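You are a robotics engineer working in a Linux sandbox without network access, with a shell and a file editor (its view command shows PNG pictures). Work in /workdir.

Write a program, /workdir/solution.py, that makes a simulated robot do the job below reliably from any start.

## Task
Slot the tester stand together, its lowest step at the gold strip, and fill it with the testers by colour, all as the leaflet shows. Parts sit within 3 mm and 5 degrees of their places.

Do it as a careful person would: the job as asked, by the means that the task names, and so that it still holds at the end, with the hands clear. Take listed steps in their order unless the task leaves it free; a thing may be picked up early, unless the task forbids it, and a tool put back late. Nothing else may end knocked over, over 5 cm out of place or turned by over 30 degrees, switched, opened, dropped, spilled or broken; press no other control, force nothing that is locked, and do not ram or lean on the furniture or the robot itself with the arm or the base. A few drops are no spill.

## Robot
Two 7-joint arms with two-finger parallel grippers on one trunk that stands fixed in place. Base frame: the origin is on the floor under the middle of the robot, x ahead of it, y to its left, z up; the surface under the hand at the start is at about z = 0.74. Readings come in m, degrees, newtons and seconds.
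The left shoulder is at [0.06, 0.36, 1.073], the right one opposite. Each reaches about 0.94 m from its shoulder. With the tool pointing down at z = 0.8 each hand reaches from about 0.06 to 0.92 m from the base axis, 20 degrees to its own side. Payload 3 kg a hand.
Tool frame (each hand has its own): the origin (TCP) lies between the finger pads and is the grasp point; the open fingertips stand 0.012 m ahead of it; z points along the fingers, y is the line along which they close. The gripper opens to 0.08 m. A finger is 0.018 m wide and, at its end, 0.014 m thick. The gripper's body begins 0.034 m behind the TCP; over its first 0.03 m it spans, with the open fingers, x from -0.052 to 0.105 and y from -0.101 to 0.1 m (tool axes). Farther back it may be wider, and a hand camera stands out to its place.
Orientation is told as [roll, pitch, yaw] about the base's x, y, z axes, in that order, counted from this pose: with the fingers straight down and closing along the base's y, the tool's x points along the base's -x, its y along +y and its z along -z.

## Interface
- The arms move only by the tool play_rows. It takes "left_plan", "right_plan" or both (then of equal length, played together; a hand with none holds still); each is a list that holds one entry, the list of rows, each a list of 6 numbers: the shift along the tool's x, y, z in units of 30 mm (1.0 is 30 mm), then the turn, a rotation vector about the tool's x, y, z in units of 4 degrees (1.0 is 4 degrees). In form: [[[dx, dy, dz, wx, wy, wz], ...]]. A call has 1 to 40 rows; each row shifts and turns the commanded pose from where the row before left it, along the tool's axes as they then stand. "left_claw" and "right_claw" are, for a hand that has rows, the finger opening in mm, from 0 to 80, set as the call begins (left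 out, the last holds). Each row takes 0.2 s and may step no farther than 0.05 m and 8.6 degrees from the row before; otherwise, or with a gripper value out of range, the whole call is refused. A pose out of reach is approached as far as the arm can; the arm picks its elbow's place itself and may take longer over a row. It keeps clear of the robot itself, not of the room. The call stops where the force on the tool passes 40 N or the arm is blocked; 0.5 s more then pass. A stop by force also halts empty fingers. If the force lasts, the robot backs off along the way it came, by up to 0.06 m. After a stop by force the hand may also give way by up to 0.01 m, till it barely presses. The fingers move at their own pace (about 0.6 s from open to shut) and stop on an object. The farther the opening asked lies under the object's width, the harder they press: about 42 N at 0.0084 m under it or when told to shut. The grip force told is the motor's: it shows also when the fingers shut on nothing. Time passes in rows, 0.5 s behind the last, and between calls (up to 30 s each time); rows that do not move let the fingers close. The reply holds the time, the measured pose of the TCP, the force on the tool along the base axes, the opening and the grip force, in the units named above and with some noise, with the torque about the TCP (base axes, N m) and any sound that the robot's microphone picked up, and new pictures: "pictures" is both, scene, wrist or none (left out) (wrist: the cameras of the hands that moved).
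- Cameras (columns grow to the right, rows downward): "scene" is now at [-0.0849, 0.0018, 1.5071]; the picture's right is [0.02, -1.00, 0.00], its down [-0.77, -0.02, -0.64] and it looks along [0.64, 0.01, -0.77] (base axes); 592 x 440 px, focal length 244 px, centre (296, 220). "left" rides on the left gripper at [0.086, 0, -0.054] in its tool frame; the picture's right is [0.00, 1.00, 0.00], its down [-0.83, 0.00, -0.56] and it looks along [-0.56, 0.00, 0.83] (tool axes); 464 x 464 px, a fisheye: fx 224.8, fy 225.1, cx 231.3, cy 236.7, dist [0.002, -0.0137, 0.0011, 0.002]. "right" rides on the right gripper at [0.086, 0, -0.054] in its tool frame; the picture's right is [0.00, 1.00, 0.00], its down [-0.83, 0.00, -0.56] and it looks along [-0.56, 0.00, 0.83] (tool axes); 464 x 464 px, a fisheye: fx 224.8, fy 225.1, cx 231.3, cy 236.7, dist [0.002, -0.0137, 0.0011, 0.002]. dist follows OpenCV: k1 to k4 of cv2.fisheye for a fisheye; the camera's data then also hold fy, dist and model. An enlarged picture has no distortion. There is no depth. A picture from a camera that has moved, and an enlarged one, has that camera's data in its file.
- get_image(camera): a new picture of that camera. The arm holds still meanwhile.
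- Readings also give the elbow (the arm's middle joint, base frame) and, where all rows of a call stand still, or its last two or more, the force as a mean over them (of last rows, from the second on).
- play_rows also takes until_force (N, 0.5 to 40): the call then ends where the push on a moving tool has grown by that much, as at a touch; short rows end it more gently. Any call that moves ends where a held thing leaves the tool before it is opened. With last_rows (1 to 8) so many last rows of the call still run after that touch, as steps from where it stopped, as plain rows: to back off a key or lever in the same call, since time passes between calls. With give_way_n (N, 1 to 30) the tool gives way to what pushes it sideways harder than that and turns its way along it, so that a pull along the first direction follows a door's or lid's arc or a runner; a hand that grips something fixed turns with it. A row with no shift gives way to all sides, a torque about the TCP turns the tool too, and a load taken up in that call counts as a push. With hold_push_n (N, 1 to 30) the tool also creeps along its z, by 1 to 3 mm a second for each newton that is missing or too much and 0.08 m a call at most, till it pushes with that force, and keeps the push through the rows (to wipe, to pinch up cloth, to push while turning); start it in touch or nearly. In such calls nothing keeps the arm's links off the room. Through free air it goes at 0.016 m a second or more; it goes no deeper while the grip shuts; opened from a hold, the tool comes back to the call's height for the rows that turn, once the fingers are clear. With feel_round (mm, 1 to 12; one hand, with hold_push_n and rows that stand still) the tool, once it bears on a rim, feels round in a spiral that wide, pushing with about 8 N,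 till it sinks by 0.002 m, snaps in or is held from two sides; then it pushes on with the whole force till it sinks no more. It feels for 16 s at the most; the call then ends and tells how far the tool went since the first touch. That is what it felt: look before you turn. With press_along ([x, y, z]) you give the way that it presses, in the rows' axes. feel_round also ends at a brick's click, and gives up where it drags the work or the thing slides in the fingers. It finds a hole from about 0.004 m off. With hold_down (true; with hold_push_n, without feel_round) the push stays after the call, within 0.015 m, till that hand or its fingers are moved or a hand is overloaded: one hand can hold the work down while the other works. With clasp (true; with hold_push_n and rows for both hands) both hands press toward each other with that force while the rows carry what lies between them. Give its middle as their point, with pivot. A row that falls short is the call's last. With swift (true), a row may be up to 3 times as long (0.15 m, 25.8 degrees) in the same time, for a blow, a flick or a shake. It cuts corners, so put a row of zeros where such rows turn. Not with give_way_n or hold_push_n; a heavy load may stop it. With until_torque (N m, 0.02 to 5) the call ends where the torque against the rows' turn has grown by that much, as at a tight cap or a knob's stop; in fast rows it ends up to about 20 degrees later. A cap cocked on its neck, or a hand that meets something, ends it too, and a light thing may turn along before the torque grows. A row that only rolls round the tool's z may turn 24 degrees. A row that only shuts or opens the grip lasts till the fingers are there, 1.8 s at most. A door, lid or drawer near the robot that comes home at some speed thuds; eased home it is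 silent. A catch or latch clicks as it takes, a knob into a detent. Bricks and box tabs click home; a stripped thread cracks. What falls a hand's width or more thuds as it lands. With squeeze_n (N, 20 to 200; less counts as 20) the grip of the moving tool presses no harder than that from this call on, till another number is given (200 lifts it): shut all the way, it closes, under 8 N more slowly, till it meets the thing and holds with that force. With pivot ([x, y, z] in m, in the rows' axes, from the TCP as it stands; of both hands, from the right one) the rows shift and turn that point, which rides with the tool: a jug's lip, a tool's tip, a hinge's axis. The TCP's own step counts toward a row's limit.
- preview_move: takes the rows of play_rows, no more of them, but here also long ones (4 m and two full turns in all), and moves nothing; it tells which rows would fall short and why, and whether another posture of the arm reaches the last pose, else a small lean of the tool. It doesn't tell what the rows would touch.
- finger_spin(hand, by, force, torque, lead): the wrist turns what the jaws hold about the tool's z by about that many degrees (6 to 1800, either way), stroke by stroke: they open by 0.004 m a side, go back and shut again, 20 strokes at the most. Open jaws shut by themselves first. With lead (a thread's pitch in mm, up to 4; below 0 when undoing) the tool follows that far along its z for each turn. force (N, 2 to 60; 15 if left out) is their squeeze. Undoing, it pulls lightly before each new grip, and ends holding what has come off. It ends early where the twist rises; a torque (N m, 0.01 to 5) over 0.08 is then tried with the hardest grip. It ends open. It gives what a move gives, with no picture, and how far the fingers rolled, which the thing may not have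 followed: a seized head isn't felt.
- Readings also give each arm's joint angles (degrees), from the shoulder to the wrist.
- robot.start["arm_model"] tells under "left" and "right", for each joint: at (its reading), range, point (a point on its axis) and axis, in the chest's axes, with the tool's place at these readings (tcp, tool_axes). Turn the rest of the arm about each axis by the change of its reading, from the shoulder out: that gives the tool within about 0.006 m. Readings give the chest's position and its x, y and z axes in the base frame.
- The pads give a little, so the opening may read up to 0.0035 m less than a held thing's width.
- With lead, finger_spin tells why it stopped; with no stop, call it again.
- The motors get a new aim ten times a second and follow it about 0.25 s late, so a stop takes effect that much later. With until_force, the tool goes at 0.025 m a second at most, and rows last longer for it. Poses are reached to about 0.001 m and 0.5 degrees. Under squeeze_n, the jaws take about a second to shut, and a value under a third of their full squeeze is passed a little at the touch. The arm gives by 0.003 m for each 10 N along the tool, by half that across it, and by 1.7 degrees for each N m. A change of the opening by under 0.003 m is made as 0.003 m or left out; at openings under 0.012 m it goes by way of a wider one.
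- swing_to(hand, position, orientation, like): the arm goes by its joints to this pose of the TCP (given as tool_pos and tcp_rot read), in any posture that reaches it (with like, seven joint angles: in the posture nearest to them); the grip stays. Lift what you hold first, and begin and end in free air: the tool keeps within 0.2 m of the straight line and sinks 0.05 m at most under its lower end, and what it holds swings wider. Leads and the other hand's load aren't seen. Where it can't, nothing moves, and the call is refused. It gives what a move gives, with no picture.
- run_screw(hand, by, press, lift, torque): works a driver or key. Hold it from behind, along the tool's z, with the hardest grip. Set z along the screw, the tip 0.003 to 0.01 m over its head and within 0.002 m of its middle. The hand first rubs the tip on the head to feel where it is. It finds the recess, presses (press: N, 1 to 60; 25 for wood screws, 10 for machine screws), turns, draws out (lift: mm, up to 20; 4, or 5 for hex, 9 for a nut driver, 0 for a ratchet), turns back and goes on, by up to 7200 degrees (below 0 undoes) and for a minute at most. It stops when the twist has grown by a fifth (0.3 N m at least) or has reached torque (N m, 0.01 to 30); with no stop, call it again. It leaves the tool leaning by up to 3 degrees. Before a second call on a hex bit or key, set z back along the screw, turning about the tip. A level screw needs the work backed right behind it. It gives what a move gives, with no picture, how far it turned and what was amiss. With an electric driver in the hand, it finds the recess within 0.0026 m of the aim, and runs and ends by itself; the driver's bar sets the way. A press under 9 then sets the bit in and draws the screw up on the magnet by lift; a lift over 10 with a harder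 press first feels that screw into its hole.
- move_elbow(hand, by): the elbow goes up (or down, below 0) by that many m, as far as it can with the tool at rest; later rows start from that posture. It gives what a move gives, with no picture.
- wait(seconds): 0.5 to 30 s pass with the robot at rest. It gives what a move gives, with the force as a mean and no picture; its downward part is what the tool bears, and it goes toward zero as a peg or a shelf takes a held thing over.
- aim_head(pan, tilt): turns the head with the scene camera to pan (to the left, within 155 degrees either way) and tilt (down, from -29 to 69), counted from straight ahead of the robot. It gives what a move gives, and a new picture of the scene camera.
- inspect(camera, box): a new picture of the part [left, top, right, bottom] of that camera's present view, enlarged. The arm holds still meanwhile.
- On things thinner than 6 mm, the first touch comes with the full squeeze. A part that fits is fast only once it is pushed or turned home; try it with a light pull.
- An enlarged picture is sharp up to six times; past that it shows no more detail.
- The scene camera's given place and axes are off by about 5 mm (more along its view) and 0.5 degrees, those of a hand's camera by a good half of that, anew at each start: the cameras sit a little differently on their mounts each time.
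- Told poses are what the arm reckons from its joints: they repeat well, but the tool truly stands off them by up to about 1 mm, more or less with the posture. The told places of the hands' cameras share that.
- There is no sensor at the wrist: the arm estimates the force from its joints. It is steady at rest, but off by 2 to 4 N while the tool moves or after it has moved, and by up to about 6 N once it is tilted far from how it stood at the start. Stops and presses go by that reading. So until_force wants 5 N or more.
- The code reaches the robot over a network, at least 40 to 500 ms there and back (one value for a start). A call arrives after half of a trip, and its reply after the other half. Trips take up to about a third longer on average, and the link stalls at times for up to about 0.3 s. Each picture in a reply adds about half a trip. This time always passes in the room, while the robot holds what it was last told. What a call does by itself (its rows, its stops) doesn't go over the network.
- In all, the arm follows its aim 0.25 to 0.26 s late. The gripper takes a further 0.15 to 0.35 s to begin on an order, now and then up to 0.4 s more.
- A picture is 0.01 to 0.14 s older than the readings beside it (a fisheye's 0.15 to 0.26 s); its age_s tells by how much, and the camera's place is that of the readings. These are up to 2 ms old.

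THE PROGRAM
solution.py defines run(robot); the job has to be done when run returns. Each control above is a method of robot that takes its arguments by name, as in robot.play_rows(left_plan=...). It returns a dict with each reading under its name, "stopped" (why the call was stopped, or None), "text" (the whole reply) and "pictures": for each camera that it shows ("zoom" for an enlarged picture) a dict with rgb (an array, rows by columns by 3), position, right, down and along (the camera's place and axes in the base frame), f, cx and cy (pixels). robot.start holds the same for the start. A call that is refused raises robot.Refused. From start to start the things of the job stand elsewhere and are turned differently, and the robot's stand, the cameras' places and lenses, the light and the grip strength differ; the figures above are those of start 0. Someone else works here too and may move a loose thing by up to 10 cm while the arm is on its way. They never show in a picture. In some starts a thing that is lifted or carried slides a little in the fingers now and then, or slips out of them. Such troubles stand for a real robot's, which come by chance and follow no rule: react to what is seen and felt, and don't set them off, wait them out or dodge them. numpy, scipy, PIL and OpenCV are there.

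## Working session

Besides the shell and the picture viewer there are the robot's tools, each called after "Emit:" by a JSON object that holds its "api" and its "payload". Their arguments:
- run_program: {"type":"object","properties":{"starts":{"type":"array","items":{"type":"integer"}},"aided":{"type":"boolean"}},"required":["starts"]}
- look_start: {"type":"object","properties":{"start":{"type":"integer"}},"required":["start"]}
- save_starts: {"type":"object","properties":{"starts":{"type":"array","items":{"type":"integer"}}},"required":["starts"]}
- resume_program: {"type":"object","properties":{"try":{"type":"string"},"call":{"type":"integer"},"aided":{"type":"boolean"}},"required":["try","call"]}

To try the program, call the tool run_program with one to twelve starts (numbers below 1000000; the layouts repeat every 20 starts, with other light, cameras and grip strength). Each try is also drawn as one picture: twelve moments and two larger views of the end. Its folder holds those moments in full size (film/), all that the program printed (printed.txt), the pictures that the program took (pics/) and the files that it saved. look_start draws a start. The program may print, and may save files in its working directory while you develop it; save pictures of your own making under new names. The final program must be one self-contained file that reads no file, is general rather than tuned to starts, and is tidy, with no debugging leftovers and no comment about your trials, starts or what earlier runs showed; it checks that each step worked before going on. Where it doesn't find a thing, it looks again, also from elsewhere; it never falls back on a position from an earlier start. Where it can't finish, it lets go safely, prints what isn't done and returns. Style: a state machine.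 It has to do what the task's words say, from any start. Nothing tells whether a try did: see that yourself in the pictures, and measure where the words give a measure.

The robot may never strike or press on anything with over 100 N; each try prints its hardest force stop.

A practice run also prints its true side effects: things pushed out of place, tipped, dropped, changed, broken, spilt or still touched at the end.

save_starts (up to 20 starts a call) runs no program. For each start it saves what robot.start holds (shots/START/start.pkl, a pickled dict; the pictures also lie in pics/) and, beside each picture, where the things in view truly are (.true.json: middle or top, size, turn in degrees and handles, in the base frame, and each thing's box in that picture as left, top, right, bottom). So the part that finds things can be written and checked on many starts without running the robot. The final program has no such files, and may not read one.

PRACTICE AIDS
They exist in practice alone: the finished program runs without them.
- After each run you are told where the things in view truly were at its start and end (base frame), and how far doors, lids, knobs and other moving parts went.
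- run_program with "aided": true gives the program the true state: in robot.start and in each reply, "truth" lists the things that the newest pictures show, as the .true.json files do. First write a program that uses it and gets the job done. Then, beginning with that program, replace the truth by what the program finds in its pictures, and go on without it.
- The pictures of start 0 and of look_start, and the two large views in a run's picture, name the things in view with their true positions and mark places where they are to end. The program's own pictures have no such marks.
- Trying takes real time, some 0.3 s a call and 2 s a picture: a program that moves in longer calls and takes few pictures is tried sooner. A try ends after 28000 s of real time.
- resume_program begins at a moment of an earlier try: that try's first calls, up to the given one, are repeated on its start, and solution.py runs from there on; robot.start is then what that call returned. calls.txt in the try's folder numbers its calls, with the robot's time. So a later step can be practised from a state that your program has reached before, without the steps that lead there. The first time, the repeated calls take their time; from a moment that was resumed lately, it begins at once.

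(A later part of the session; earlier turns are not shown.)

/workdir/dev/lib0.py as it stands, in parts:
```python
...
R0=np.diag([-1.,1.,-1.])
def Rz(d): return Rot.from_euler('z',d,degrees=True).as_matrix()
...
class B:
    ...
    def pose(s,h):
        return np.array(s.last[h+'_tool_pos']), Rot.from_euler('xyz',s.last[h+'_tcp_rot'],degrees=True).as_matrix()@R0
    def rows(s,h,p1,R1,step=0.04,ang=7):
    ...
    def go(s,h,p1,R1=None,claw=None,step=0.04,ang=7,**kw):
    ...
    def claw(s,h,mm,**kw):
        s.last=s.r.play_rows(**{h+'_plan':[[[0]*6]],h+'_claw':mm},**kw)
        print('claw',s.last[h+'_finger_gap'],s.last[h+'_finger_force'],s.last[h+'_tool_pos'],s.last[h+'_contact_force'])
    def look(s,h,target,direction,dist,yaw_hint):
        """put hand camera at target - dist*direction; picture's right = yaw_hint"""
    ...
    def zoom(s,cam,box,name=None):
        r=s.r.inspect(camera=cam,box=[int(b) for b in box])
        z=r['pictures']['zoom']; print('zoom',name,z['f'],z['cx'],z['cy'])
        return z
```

View /workdir/tmp/a.png

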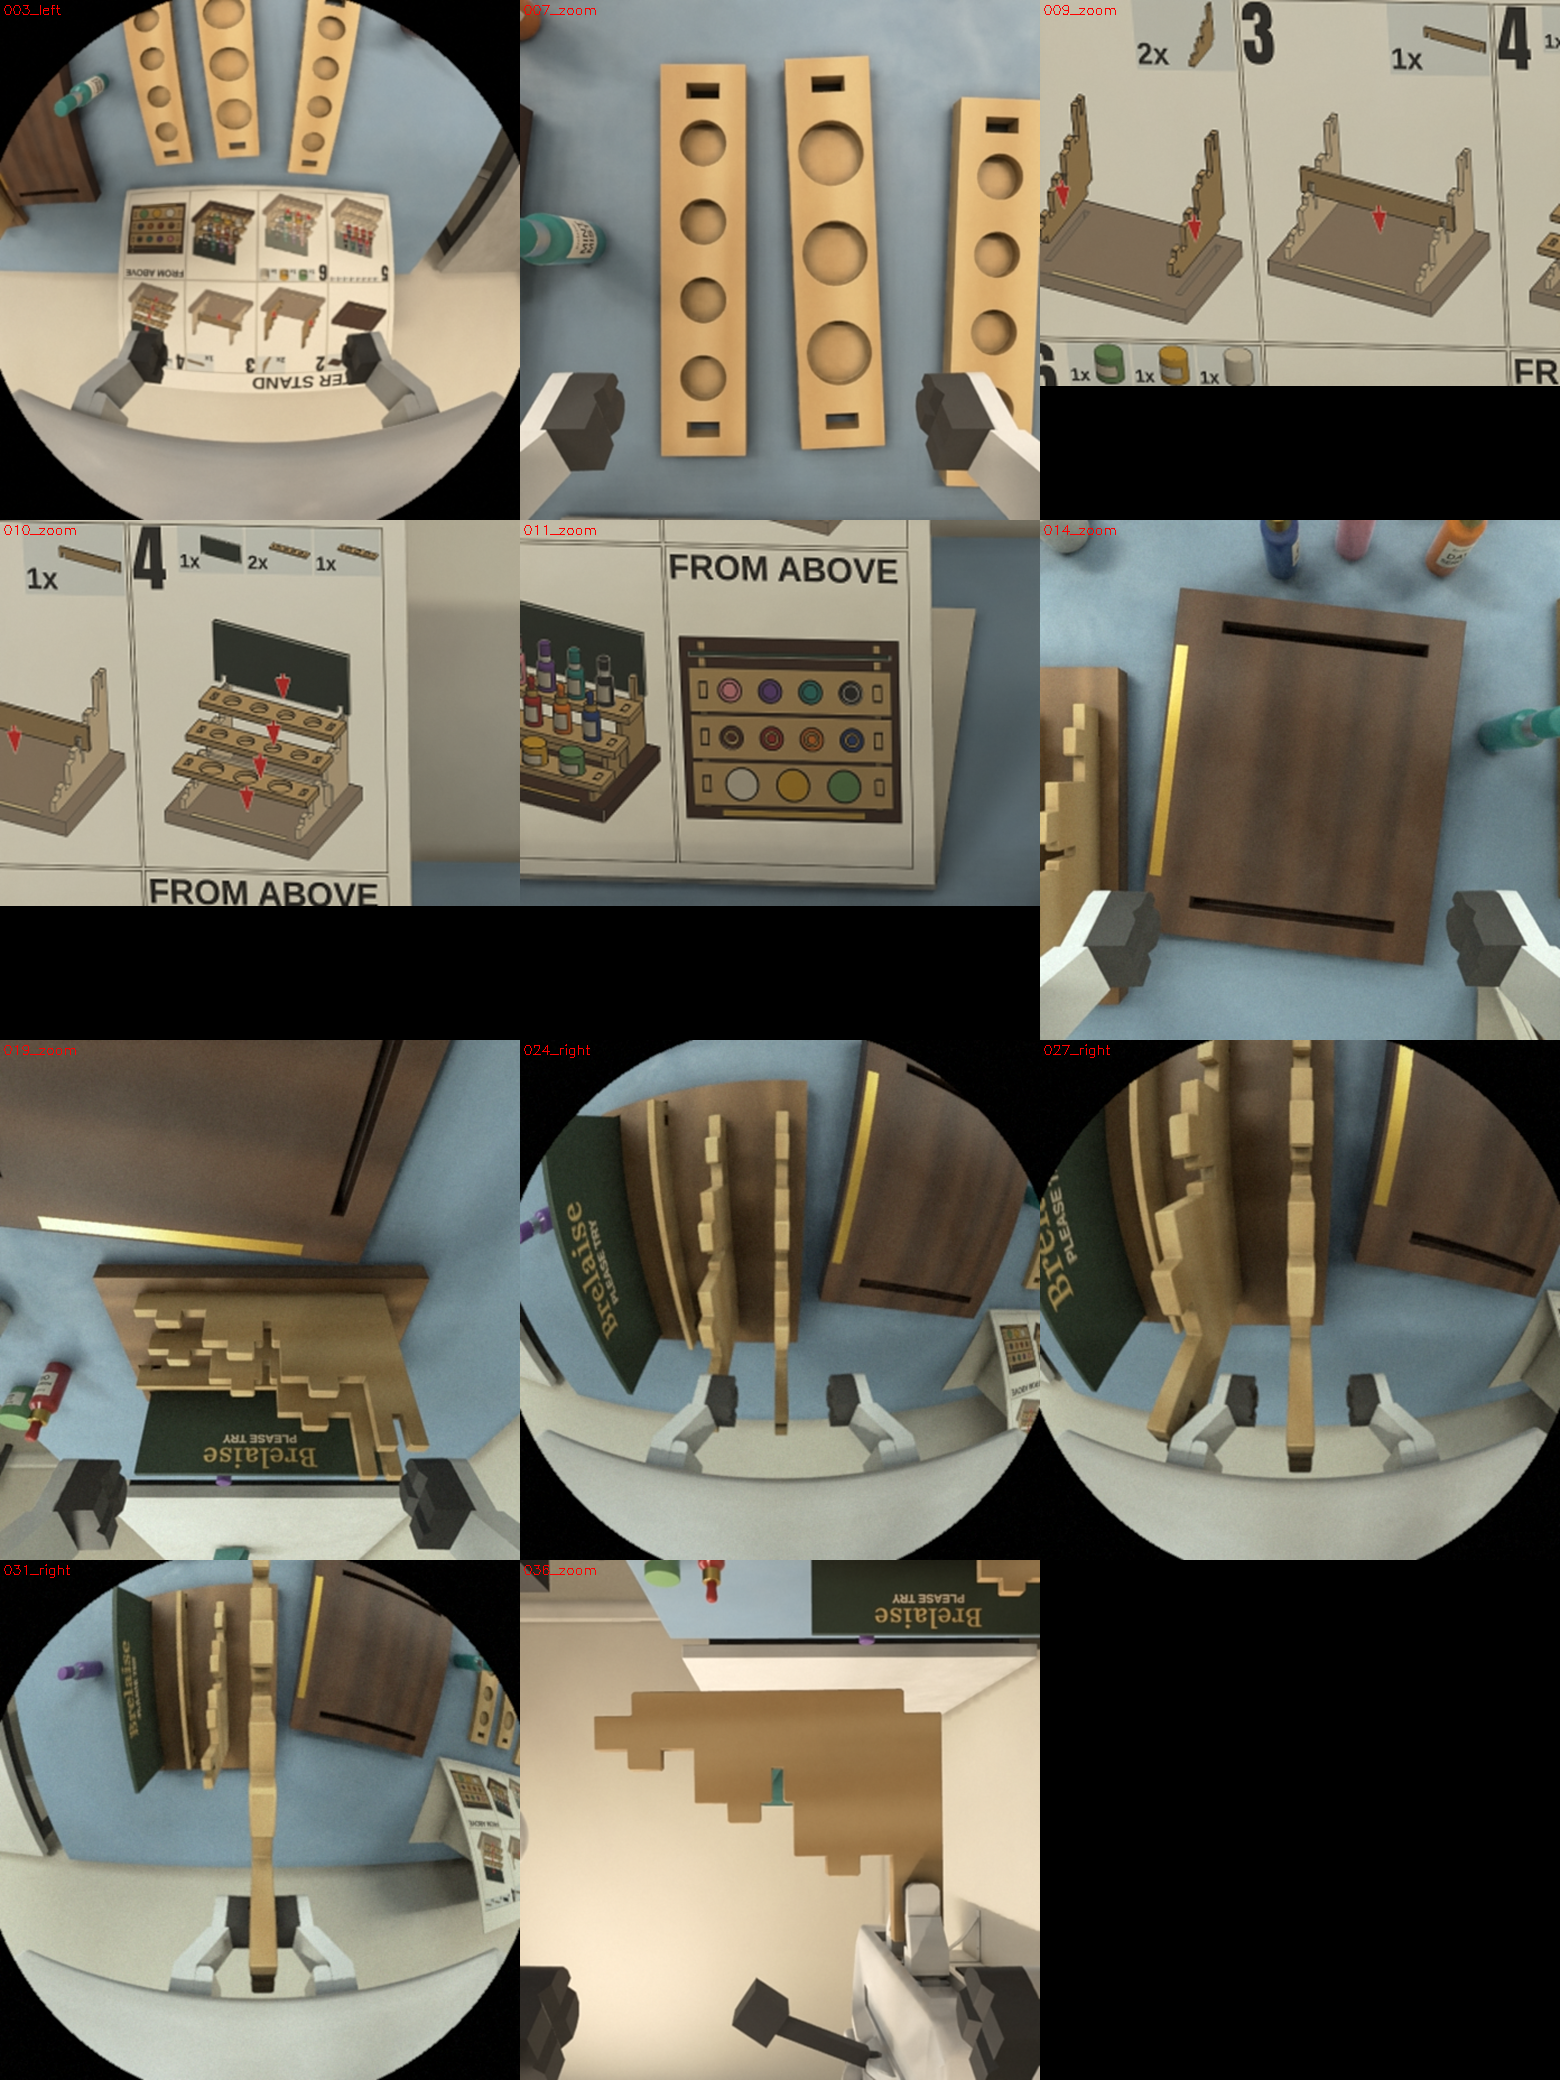

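```bash
cd /workdir; cat dev/lib0.py > solution.py; cat >> solution.py <<'E'
def proj(b,h,P):
    p,R=b.pose(h)
    C=np.array([[0,1,0],[-.8277,0,-.5612],[-.5612,0,.8277]]).T
    c=(R@C).T@(np.array(P)-p-R@np.array([.086,0,-.054]))
    r=np.hypot(c[0],c[1]);t=np.arctan2(r,c[2])
    return np.array([231.3,236.7])+225*t*c[:2]/max(r,1e-9)
def run(robot):
    b=B(robot); S={}
    def tiles(name,h,pts,half=45):
        S[name]=[]
        for P in pts:
            u=proj(b,h,P); S[name].append(b.zoom(h,[u[0]-half,u[1]-half,u[0]+half,u[1]+half],name))
        pickle.dump(S,open('tiles.pkl','wb'))
    b.go('right',[0.5,-0.3,1.1],R0)
    b.look('left',[0.566,0.216,0.752],[0,0,-1],0.22,[0,1,0])
    tiles('shelf','left',[[0.566+d,0.216,0.752] for d in (-0.09,-0.03,0.03,0.09)])
    b.look('left',[0.561,0.3,0.752],[0,0,-1],0.22,[0,1,0])
    tiles('pshelf','left',[[0.561+d,0.3,0.752] for d in (-0.09,-0.03,0.03,0.09)])
    b.go('left',[0.4,0.5,1.1],R0)
    b.look('right',[0.588,-0.025,0.766],[0,0,-1],0.3,[0,1,0])
    tiles('plinth','right',[np.array([0.588,-0.025,0.766])+Rz(-7)@[x,y,0] for x in (-.09,0,.09) for y in (-.06,.06)],50)
    b.go('right',[0.72,-0.192,1.0],R0,claw=40)
    b.go('right',[0.72,-0.192,0.872],R0,step=0.02)
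    b.claw('right',0)
    b.go('right',[0.72,-0.192,1.05],R0,step=0.02)
    b.go('right',[0.55,-0.1,1.1],R0)
    b.go('left',[0.47,0.3,1.0],Rz(-90)@R0)
    b.look('left',[0.465,-0.1,1.05],[0,-1,0],0.3,[1,0,0])
    tiles('cheek','left',[[0.465+x,-0.1,1.05+z] for x,z in ((-.07,-.04),(0,-.04),(.07,-.04),(0,.02),(.07,.03))],35)
    b.go('right',[0.72,-0.192,1.0],R0)
    b.go('right',[0.72,-0.192,0.9],R0)
    b.go('right',[0.72,-0.192,0.872],R0,step=0.005,until_force=8)
    b.claw('right',40)
    b.go('right',[0.72,-0.192,1.0],R0)
    b.go('right',[0.6,-0.342,1.0],R0)
    b.go('right',[0.634,-0.342,0.95],R0)
    b.go('right',[0.634,-0.342,0.868],R0,step=0.02)
    print(b.last['text'])
    b.go('right',[0.54,-0.342,0.9],R0,step=0.02)
    b.go('right',[0.54,-0.342,0.9],R0,step=0.02)
    b.look('right',[0.736,-0.192,0.88],[1,0,-1.2],0.2,[0,1,0])
    b.go('right',[0.634,-0.342,0.95],R0)
    b.go('right',[0.60,-0.342,0.9],R0)
    b.go('right',[0.60,-0.342,0.863],R0,step=0.01,until_force=8)
    b.claw('right',0)
    b.go('right',[0.60,-0.342,1.05],R0,step=0.02)
    b.go('right',[0.43,-0.1,1.11],R0)
    tiles('sign','left',[[0.465+x,-0.1,1.05+z] for x,z in ((-.08,-.01),(0,-.01),(.08,-.01))],55)
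    b.go('right',[0.5,-0.2,1.11],Rz(90)@R0)
    b.zoom('scene',[250,60,450,210])
    b.go('right',[0.5,-0.2,1.11],Rz(0)@R0)
    b.go('right',[0.5,-0.2,1.11],Rz(-90)@R0)
    b.zoom('scene',[250,60,450,210])
E
cat > dev/ortho.py <<'E'
import numpy as np,cv2
def project(z,P):
    d=P-z['position']; c=np.stack([d@z['right'],d@z['down'],d@z['along']],-1)
    return np.stack([z['cx']+z['f']*c[...,0]/c[...,2],z['cy']+z['f']*c[...,1]/c[...,2]],-1)
def ortho(tiles,O,U,V,ur,vr,s,grid=10):
    u=np.arange(ur[0],ur[1],1/s);v=np.arange(vr[1],vr[0],-1/s)
    P=np.array(O)+u[None,:,None]*np.array(U)/1000+v[:,None,None]*np.array(V)/1000
    out=np.zeros(P.shape[:2]+(3,),np.uint8);best=np.full(P.shape[:2],-1e9)
    for z in tiles:
        q=project(z,P).astype(np.float32);h,w=z['rgb'].shape[:2]
        im=cv2.remap(z['rgb'][...,::-1],q[...,0],q[...,1],cv2.INTER_CUBIC)
        m=np.minimum(np.minimum(q[...,0],w-q[...,0]),np.minimum(q[...,1],h-q[...,1]))
        k=m>best;out[k]=im[k];best[k]=m[k]
    raw=out.copy()
    if grid:
        for a in range(int(np.ceil(ur[0]/grid))*grid,int(ur[1]),grid):
            x=int(round((a-ur[0])*s));out[:,x]=out[:,x]*0.6+np.array([0,0,100]);cv2.putText(out,str(a),(x+1,10),0,0.35,(0,0,255),1)
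        for a in range(int(np.ceil(vr[0]/grid))*grid+grid,int(vr[1]),grid):
            y=int(round((vr[1]-a)*s));out[y]=out[y]*0.6+np.array([0,0,100]);cv2.putText(out,str(a),(1,y-1),0,0.35,(0,0,255),1)
    return out,raw,u,v
E
```

```text
(no output)
```

Emit:
{"api": "run_program", "payload": {"starts": [0]}}

```text
start 0: the program ran to its end; ended at 65 s after 56 calls; force stops 0; side effects: stand sign is still touched; picture: runs/006_start0/film.png
truly, at the start (base frame, m): stand plinth middle [0.588, -0.025, 0.753], turned -7.0 degrees; stepped cheek middle [0.635, -0.192, 0.82], turned 0.0 degrees; stepped cheek middle [0.634, -0.242, 0.82], turned 0.0 degrees; cross brace middle [0.634, -0.292, 0.766], turned 0.0 degrees; header sign middle [0.634, -0.342, 0.801], turned 0.0 degrees; tester pot middle [0.379, -0.223, 0.76], turned 20.0 degrees; tester pot middle [0.343, 0.102, 0.76], turned 78.0 degrees; tester pot middle [0.343, -0.374, 0.76], turned -153.0 degrees; pot shelf middle [0.561, 0.3, 0.746], turned 3.0 degrees; tester dropper middle [0.482, 0.5, 0.784], turned 134.0 degrees; tester dropper middle [0.405, -0.32, 0.784], turned -160.0 degrees; tester dropper middle [0.408, 0.093, 0.784], turned 99.0 degrees; tester dropper middle [0.409, -0.04, 0.784], turned -175.0 degrees; bottle shelf middle [0.566, 0.216, 0.746], turned 0.0 degrees; tester spray middle [0.394, 0.018, 0.784], turned -60.0 degrees; tester spray middle [0.588, -0.447, 0.784], turned 37.0 degrees
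truly, at the end (base frame, m): stand plinth middle [0.588, -0.025, 0.753], turned -7.0 degrees; stepped cheek middle [0.634, -0.192, 0.82], turned 0.0 degrees; stepped cheek middle [0.634, -0.242, 0.82], turned 0.0 degrees; cross brace middle [0.634, -0.292, 0.766], turned 0.0 degrees; header sign middle [0.501, -0.234, 1.049], turned -90.0 degrees; tester pot middle [0.379, -0.223, 0.76], turned 20.0 degrees; tester pot middle [0.343, 0.102, 0.76], turned 78.0 degrees; tester pot middle [0.343, -0.374, 0.76], turned -153.0 degrees; pot shelf middle [0.561, 0.3, 0.746], turned 3.0 degrees; tester dropper middle [0.482, 0.5, 0.784], turned 134.0 degrees; tester dropper middle [0.405, -0.32, 0.784], turned -160.0 degrees; tester dropper middle [0.408, 0.093, 0.784], turned 99.0 degrees; tester dropper middle [0.409, -0.04, 0.784], turned -175.0 degrees; bottle shelf middle [0.566, 0.216, 0.746], turned 0.0 degrees; tester spray middle [0.394, 0.018, 0.784], turned -60.0 degrees; tester spray middle [0.588, -0.447, 0.784], turned 37.0 degrees
 [45.1, -19.8, -25.3, 144.7, 61.7, 50.6, -110.7]
left_elbow: [0.059, 0.4112, 1.3959]
right_tool_pos: [0.634, -0.3426, 0.8673]
right_tcp_rot: [0.3, -0.2, -0.3]
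right_contact_force: [-0.9, -0.3, 0.7]
right_wrist_torque: [0.0, -0.18, 0.06]
right_finger_gap: 0.04
right_finger_force: 0.1
right_joint angles: [1.7, 21.7, 0.0, 122.3, 0.5, 35.8, 1.6]
right_elbow: [0.2529, -0.3538, 1.336]
right joints allow a turn about the tool's z of: [150.0, -250.0]
chest position: [-0.0002, -0.0, 1.073]
chest axes: [[1.0, 0.0, 0.0002], [0.0, 1.0, 0.0], [-0.0002, 0.0, 1.0]]
head pan, tilt: [1.3, 50.2]
right -> [ 0.54  -0.342  0.9  ] at [ 0.5393 -0.3417  0.9002] [-0.3, -0.1, 0.2] F [0.5, -0.1, -0.5] gap 0.04 0.1 q [2.2, 5.0, 0.1, 141.3, -0.5, 33.7, 2.4] 
right -> [ 0.54  -0.342  0.9  ] at [ 0.5406 -0.343   0.9005] [0.2, 0.0, 0.2] F [0.1, -0.2, -0.7] gap 0.04 0.0 q [1.9, 5.2, 0.1, 141.0, 0.4, 33.9, 1.4] 
right -> [ 0.6989 -0.192   0.9884] at [ 0.6995 -0.191   0.9872] [-0.1, -5.2, -0.2] F [-0.3, -0.4, 0.2] gap 0.04 0.0 q [11.3, 21.7, 4.2, 103.1, -4.0, 50.4, 17.8] 
right -> [ 0.634 -0.342  0.95 ] at [ 0.6344 -0.3428  0.95  ] [0.1, -0.4, 0.2] F [0.4, 0.7, -0.1] gap 0.04 0.2 q [1.0, 12.9, 0.6, 120.9, 0.0, 45.8, 1.5] 
right -> [ 0.6   -0.342  0.9  ] at [ 0.5994 -0.3418  0.8998] [0.0, 0.1, 0.1] F [0.0, 0.5, 0.6] gap 0.04 0.0 q [1.3, 13.3, 0.7, 129.2, -0.2, 37.5, 2.0] 
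right -> [ 0.6   -0.342  0.863] at [ 0.6002 -0.3419  0.8631] [0.0, 0.2, 0.1] F [-0.1, -0.7, 0.2] gap 0.04 0.0 q [1.3, 17.9, 0.6, 129.3, -0.3, 33.0, 2.1] 
claw 0.005 42.4 [0.6002, -0.342, 0.8631] [-0.1, -0.7, 0.2]
right -> [ 0.6   -0.342  1.05 ] at [ 0.5991 -0.3424  1.0494] [0.0, -0.2, 0.1] F [0.1, -0.1, -1.2] gap 0.005 42.2 q [1.2, -0.3, 0.7, 122.2, 0.0, 57.9, 1.8] 
right -> [ 0.43 -0.1   1.11] at [ 0.4308 -0.0995  1.1109] [-0.1, 0.0, -0.1] F [0.2, -0.6, -1.9] gap 0.005 42.0 q [15.2, -19.0, 18.2, 132.0, 6.3, 66.3, 30.0] 
zoom sign 835.5 479.9 261.0
zoom sign 905.8 233.1 261.1
zoom sign 838.2 -13.9 257.0
right -> [ 0.5  -0.2   1.11] at [ 0.5004 -0.2002  1.1091] [0.0, 0.0, 89.5] F [-1.8, 0.0, -1.7] gap 0.005 42.2 q [20.6, -15.2, -0.6, 129.7, -0.1, 65.5, -69.4] 
zoom None 714.6 137.6 469.3
right -> [ 0.5  -0.2   1.11] at [ 0.5002 -0.1999  1.1104] [0.3, 0.1, 0.7] F [-0.4, -0.4, -0.7] gap 0.005 42.0 q [10.6, -15.5, 8.6, 129.5, 2.8, 65.9, 17.1] 
right -> [ 0.5  -0.2   1.11] at [ 0.5003 -0.1995  1.1105] [0.3, -0.2, -89.8] F [-0.6, 0.9, -1.7] gap 0.005 41.4 q [0.0, -16.3, 18.5, 129.6, 5.3, 65.8, 105.5] 
zoom None 714.6 137.6 469.3
```

```bash
cd /workdir; ls runs/006_start0; cat > tmp/o.py <<'E'
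import sys;sys.path.insert(0,'dev')
from ortho import *
import pickle
S=pickle.load(open('runs/006_start0/tiles.pkl','rb'))
a=ortho(S['cheek'],[0.465,-0.0957,1.05],[1,0,0],[0,0,1],(-115,115),(-85,85),6)[0]
cv2.imwrite('tmp/a.png',a)
a=ortho(S['sign'],[0.465,-0.097,1.05],[1,0,0],[0,0,1],(-140,140),(-65,65),5)[0]
b=ortho(S['shelf'],[0.566,0.216,0.752],[1,0,0],[0,1,0],(-140,140),(-35,35),5)[0]
c=ortho(S['pshelf'],[0.561,0.3,0.752],[np.cos(.05),np.sin(.05),0],[-np.sin(.05),np.cos(.05),0],(-140,140),(-35,35),5)[0]
cv2.imwrite('tmp/b.png',np.vstack([a,b,c]))
E
python3 tmp/o.py
```

```text
calls.txt
film
film.png
pics
printed.txt
solution.py
tiles.pkl
```

View /workdir/tmp/a.png

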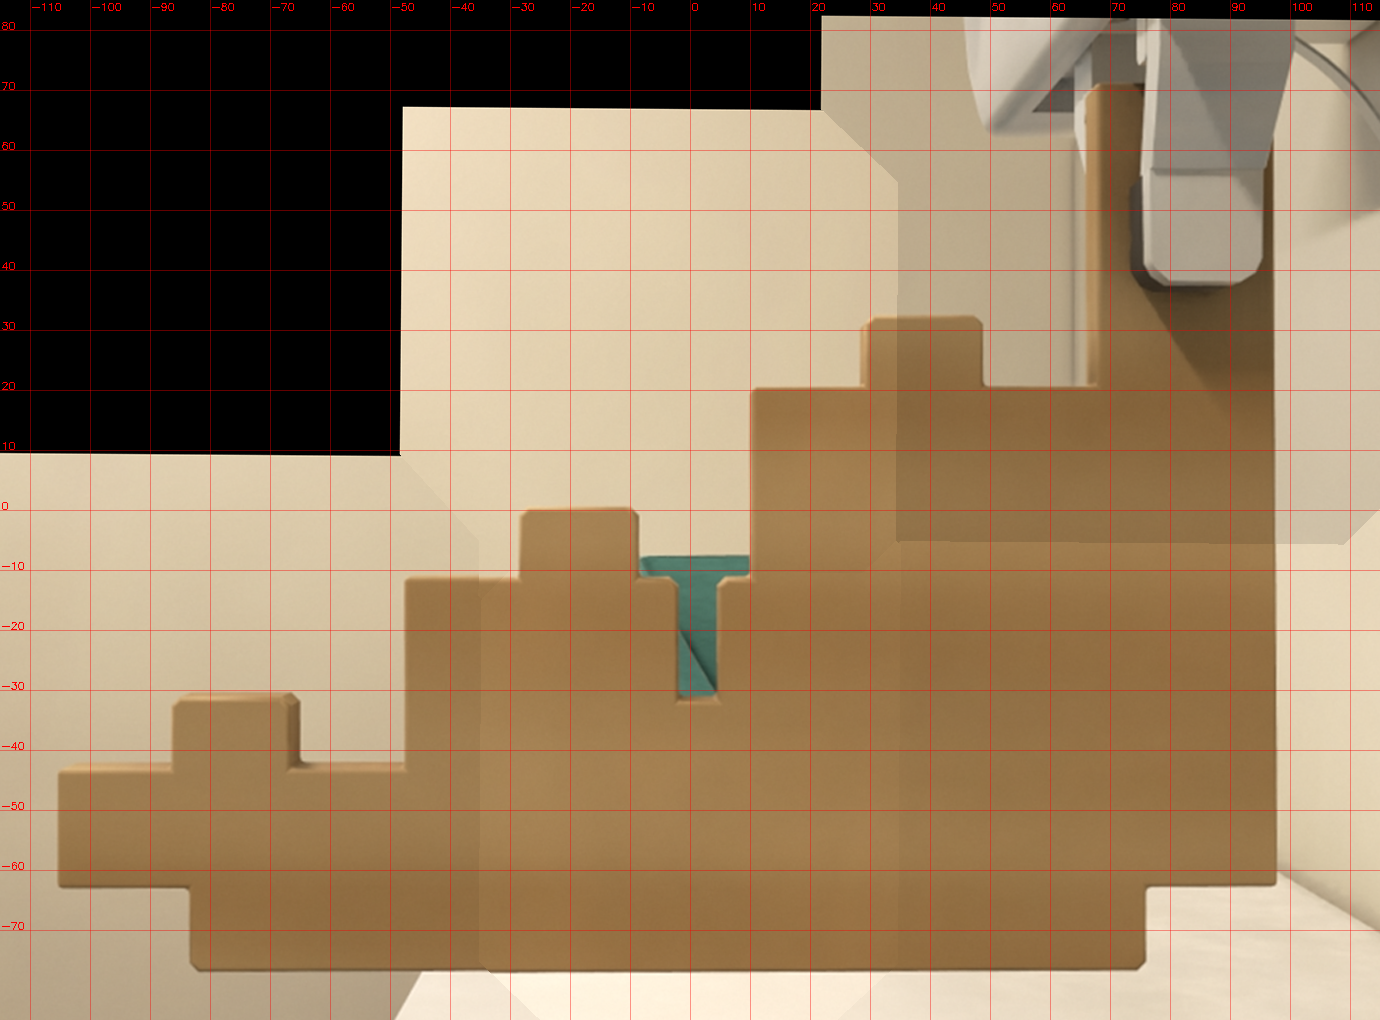

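View /workdir/tmp/b.png

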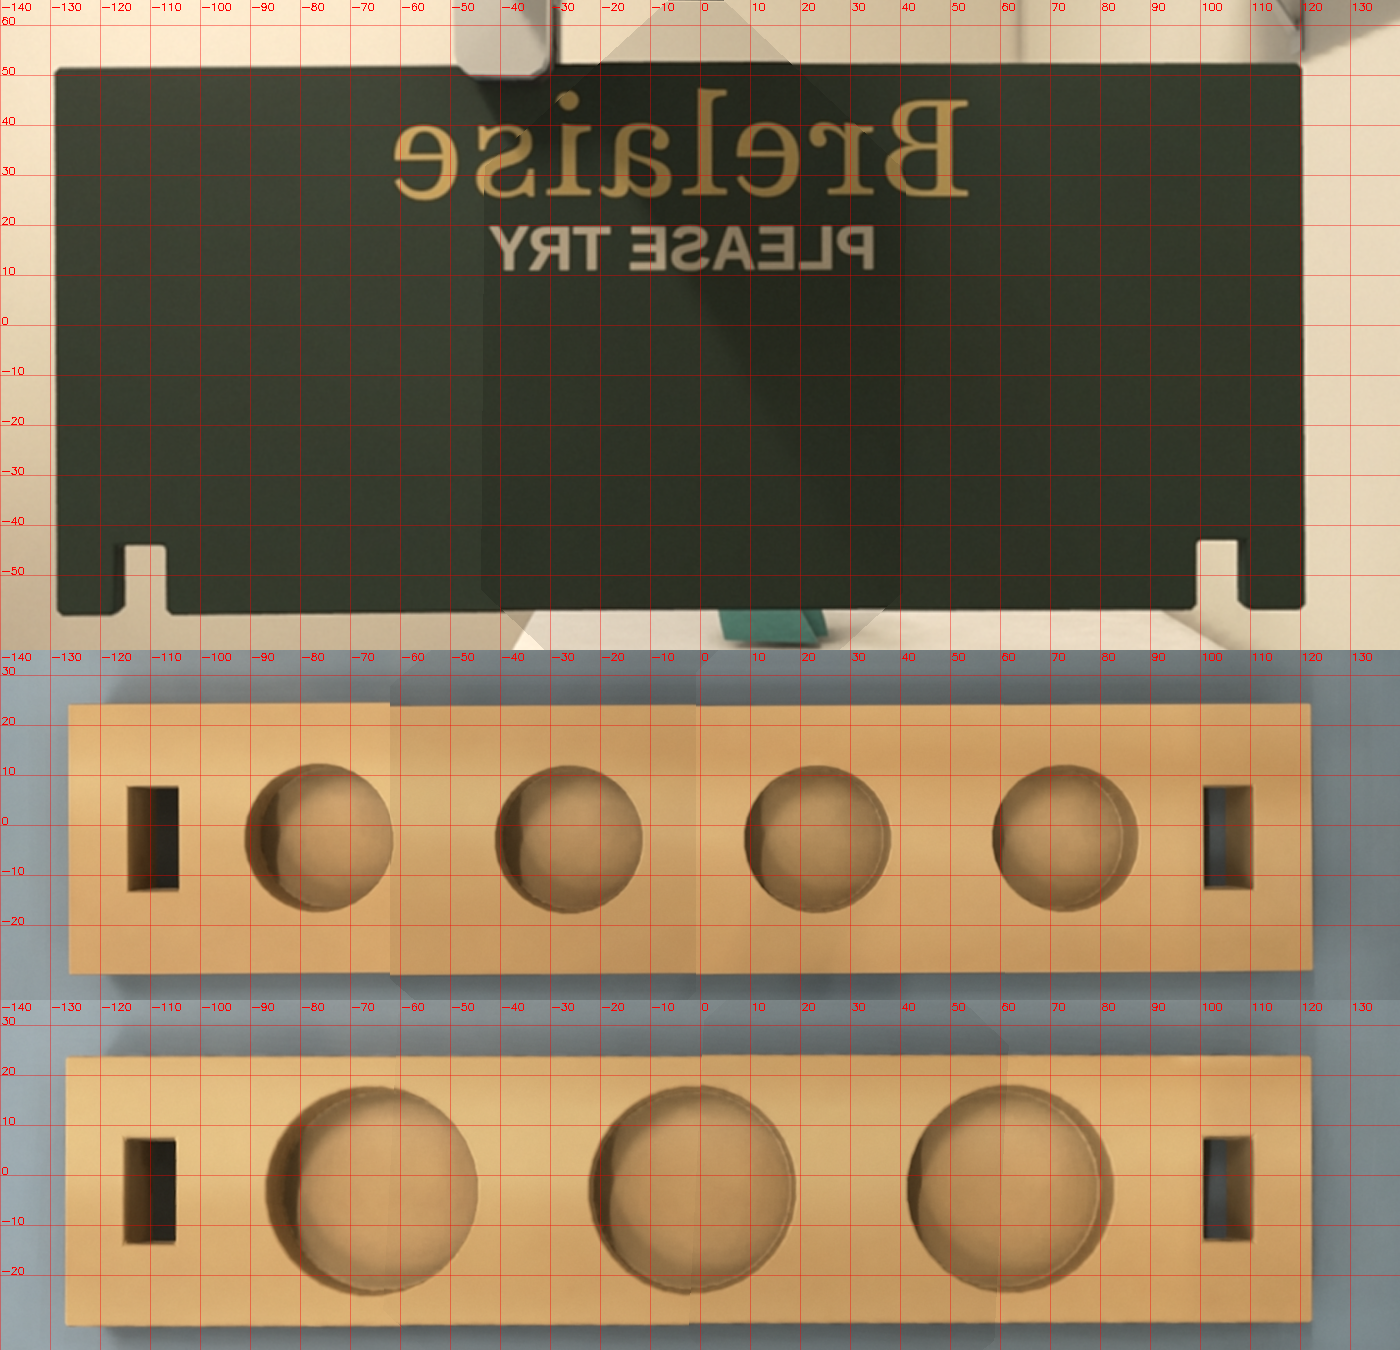

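```bash
cd /workdir; cat > tmp/o.py <<'E'
import sys;sys.path.insert(0,'dev')
from ortho import *
import pickle,glob
S=pickle.load(open('runs/006_start0/tiles.pkl','rb'))
t=np.radians(-7)
a=ortho(S['plinth'],[0.588,-0.025,0.766],[np.cos(t),np.sin(t),0],[-np.sin(t),np.cos(t),0],(-145,145),(-120,120),4)[0]
fs=sorted(glob.glob('runs/006_start0/pics/*zoom.png'))[-2:]
b=np.vstack([cv2.resize(cv2.imread(f),(400,297)) for f in fs]); b=np.pad(b,((0,a.shape[0]-b.shape[0]),(0,0),(0,0)))
cv2.imwrite('tmp/a.png',np.hstack([a,b]))
E
python3 tmp/o.py
```

```text
(no output)
```

View /workdir/tmp/a.png

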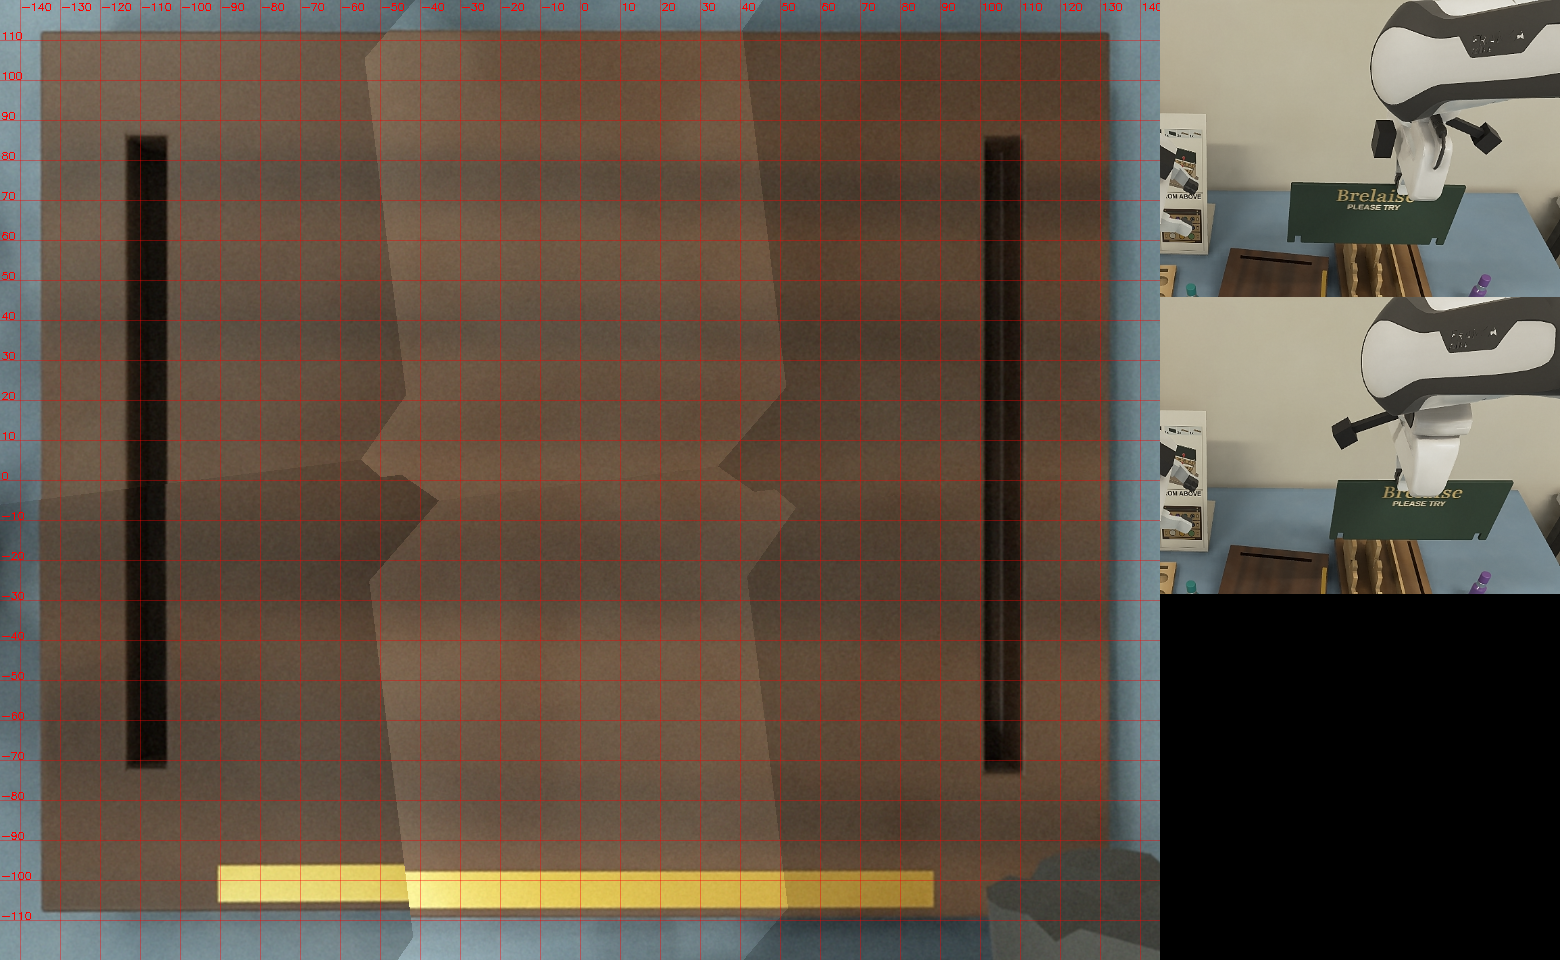

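```bash
cd /workdir; cat dev/lib0.py > solution.py; cat >> solution.py <<'E'
def run(robot):
    b=B(robot); h='right'
    def err(p1,R1,tag):
        p,R=b.pose(h); print(tag,np.round((p-p1)*1000,1),np.round(np.degrees(Rot.from_matrix(R@R1.T).as_rotvec()),2),b.last[h+'_contact_force'],b.last['time_s'])
    def raw(rows,**kw):
        b.last=robot.play_rows(**{h+'_plan':[rows]},**kw)
    p1=np.array([0.6,-0.1,1.0])
    raw(b.rows(h,p1,R0)); err(p1,R0,'move')
    for i in range(3): b.last=robot.wait(seconds=0.5); err(p1,R0,'wait')
    for i in range(3): raw([[0]*6]); err(p1,R0,'zero')
    for i in range(6): raw(b.rows(h,p1,R0)); err(p1,R0,'corr')
    for i in range(8): raw([[0,0.01,0,0,0,0]]); err(p1,R0,'y+.3')
    for i in range(8): raw([[0,-0.01,0,0,0,0]]); err(p1,R0,'y-.3')
    for i in range(6): raw([[0,0,0,0,0,0.05]]); err(p1,R0,'rz+.2')
    for i in range(6): raw([[0,0,0.2,0,0,0]]*2); err(p1,R0,'z-12')
    b.go('right',[0.6,-0.025,0.95],Rz(90)@R0,claw=0)
    b.go('right',[0.6,-0.025,0.80],Rz(90)@R0)
    b.go('right',[0.6,-0.025,0.77],Rz(90)@R0,until_force=8)
    raw([[0,0.2,0,0,0,0]]*6,hold_push_n=20); print(b.last['text'][-700:])
    raw([[0,0.2,0,0,0,0]]*6,hold_push_n=30); print(b.last['text'][-700:])
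    p,R=b.pose(h)
    b.go('right',p+[0,0,0.1],None)
E
```

```text
(no output)
```

Emit:
{"api": "run_program", "payload": {"starts": [0]}}

```text
start 0: the program ran to its end; ended at 46 s after 47 calls; force stops 0; side effects: none; picture: runs/007_start0/film.png
truly, at the start (base frame, m): stand plinth middle [0.588, -0.025, 0.753], turned -7.0 degrees; stepped cheek middle [0.635, -0.192, 0.82], turned 0.0 degrees; stepped cheek middle [0.634, -0.242, 0.82], turned 0.0 degrees; cross brace middle [0.634, -0.292, 0.766], turned 0.0 degrees; header sign middle [0.634, -0.342, 0.801], turned 0.0 degrees; tester pot middle [0.379, -0.223, 0.76], turned 20.0 degrees; tester pot middle [0.343, 0.102, 0.76], turned 78.0 degrees; tester pot middle [0.343, -0.374, 0.76], turned -153.0 degrees; pot shelf middle [0.561, 0.3, 0.746], turned 3.0 degrees; tester dropper middle [0.482, 0.5, 0.784], turned 134.0 degrees; tester dropper middle [0.405, -0.32, 0.784], turned -160.0 degrees; tester dropper middle [0.408, 0.093, 0.784], turned 99.0 degrees; tester dropper middle [0.409, -0.04, 0.784], turned -175.0 degrees; bottle shelf middle [0.566, 0.216, 0.746], turned 0.0 degrees; tester spray middle [0.394, 0.018, 0.784], turned -60.0 degrees; tester spray middle [0.588, -0.447, 0.784], turned 37.0 degrees
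truly, at the end (base frame, m): stand plinth middle [0.532, -0.021, 0.753], turned -6.0 degrees; stepped cheek middle [0.635, -0.192, 0.82], turned 0.0 degrees; stepped cheek middle [0.634, -0.242, 0.82], turned 0.0 degrees; cross brace middle [0.634, -0.292, 0.766], turned 0.0 degrees; header sign middle [0.634, -0.342, 0.801], turned 0.0 degrees; tester pot middle [0.379, -0.223, 0.76], turned 20.0 degrees; tester pot middle [0.343, 0.102, 0.76], turned 78.0 degrees; tester pot middle [0.343, -0.374, 0.76], turned -153.0 degrees; pot shelf middle [0.561, 0.3, 0.746], turned 3.0 degrees; tester dropper middle [0.482, 0.5, 0.784], turned 134.0 degrees; tester dropper middle [0.405, -0.32, 0.784], turned -160.0 degrees; tester dropper middle [0.394, 0.094, 0.784], turned 94.0 degrees; tester dropper middle [0.38, -0.038, 0.784], turned -179.0 degrees; bottle shelf middle [0.566, 0.216, 0.746], turned 0.0 degrees; tester spray middle [0.385, 0.018, 0.784], turned -60.0 degrees; tester spray middle [0.588, -0.447, 0.784], turned 37.0 degrees
.2   0.  -23.2] [ 0.  0. -1.] [0.3, -0.7, 1.8] 30.9
z-12 [  0.2  -0.4 -35.5] [ 0.  0. -1.] [-1.7, 0.3, 1.2] 31.9
z-12 [  0.1  -0.3 -47.2] [ 0.  0. -1.] [0.2, 0.6, 0.2] 32.9
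z-12 [  0.1  -0.2 -59.7] [ 0.   0.1 -1. ] [-0.6, -0.1, 1.0] 33.9
z-12 [ -0.4  -0.3 -71.2] [ 0.  0. -1.] [0.9, 0.1, 1.4] 34.9
right -> [ 0.6   -0.025  0.95 ] at [ 0.6006 -0.0251  0.9496] [0.0, 0.1, 89.9] F [0.6, -0.7, 0.2] gap 0.0 32.3 q [9.7, 24.5, 24.3, 106.0, -12.6, 52.1, -50.1] 
right -> [ 0.6   -0.025  0.8  ] at [ 0.6001 -0.025   0.7999] [0.0, 0.1, 89.7] F [-0.3, 0.6, 0.1] gap 0.0 32.9 q [13.7, 39.7, 18.8, 106.3, -20.0, 37.2, -45.2] 
right -> [ 0.6   -0.025  0.77 ] at [ 0.5991 -0.0239  0.7781] [0.1, 0.1, 90.2] F [-0.5, 1.5, 0.6] gap 0.0 32.2 q [14.4, 42.3, 17.9, 105.6, -21.0, 35.4, -45.0] stopped in row 1 (right hand): the force on the tool changed by as much as was asked; the commanded pose now lies on the row's line, as far along as the tool got
]
left_wrist_torque: [-0.05, -0.15, 0.04]
left_finger_gap: 0.0799
left_finger_force: 0.2
left_joint angles: [3.9, 1.0, -0.1, 115.2, 0.0, 63.9, 3.7]
left_elbow: [0.1481, 0.354, 1.3879]
right_tool_pos: [0.5715, -0.0221, 0.7781]
right_tcp_rot: [-0.8, -0.4, 90.2]
right_contact_force: [12.6, 2.1, 21.8]
right_wrist_torque: [-0.12, 0.07, 0.05]
right_finger_gap: 0.0
right_finger_force: 32.1
right_joint angles: [15.2, 39.3, 17.8, 111.7, -21.8, 31.4, -42.3]
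right_elbow: [0.3051, -0.267, 1.268]
right joints allow a turn about the tool's z of: [210.0, -190.0]
chest position: [-0.0001, 0.0001, 1.073]
chest axes: [[1.0, 0.0, 0.0001], [0.0, 1.0, -0.0001], [-0.0001, 0.0001, 1.0]]
head pan, tilt: [1.3, 50.2]
0.5, -0.2]
left_wrist_torque: [-0.07, -0.28, 0.11]
left_finger_gap: 0.0799
left_finger_force: 0.1
left_joint angles: [3.9, 1.0, -0.1, 115.2, 0.0, 63.9, 3.7]
left_elbow: [0.1481, 0.354, 1.3879]
right_tool_pos: [0.5348, -0.0214, 0.7781]
right_tcp_rot: [-0.8, -0.4, 90.2]
right_contact_force: [9.9, 1.9, 31.9]
right_wrist_torque: [-0.06, 0.32, 0.17]
right_finger_gap: 0.0
right_finger_force: 32.2
right_joint angles: [16.3, 35.9, 17.8, 118.3, -22.5, 28.1, -39.3]
right_elbow: [0.2919, -0.2661, 1.283]
right joints allow a turn about the tool's z of: [210.0, -190.0]
chest position: [-0.0005, -0.0, 1.073]
chest axes: [[1.0, 0.0, 0.0005], [0.0, 1.0, 0.0], [-0.0005, 0.0, 1.0]]
head pan, tilt: [1.3, 50.2]
right -> [ 0.5348 -0.0214  0.8781] at [ 0.5291 -0.0244  0.8604] [0.1, 0.0, 90.2] F [-0.4, 0.4, -0.9] gap 0.0 32.5 q [11.9, 25.0, 23.6, 121.2, -16.3, 36.9, -43.5]
```

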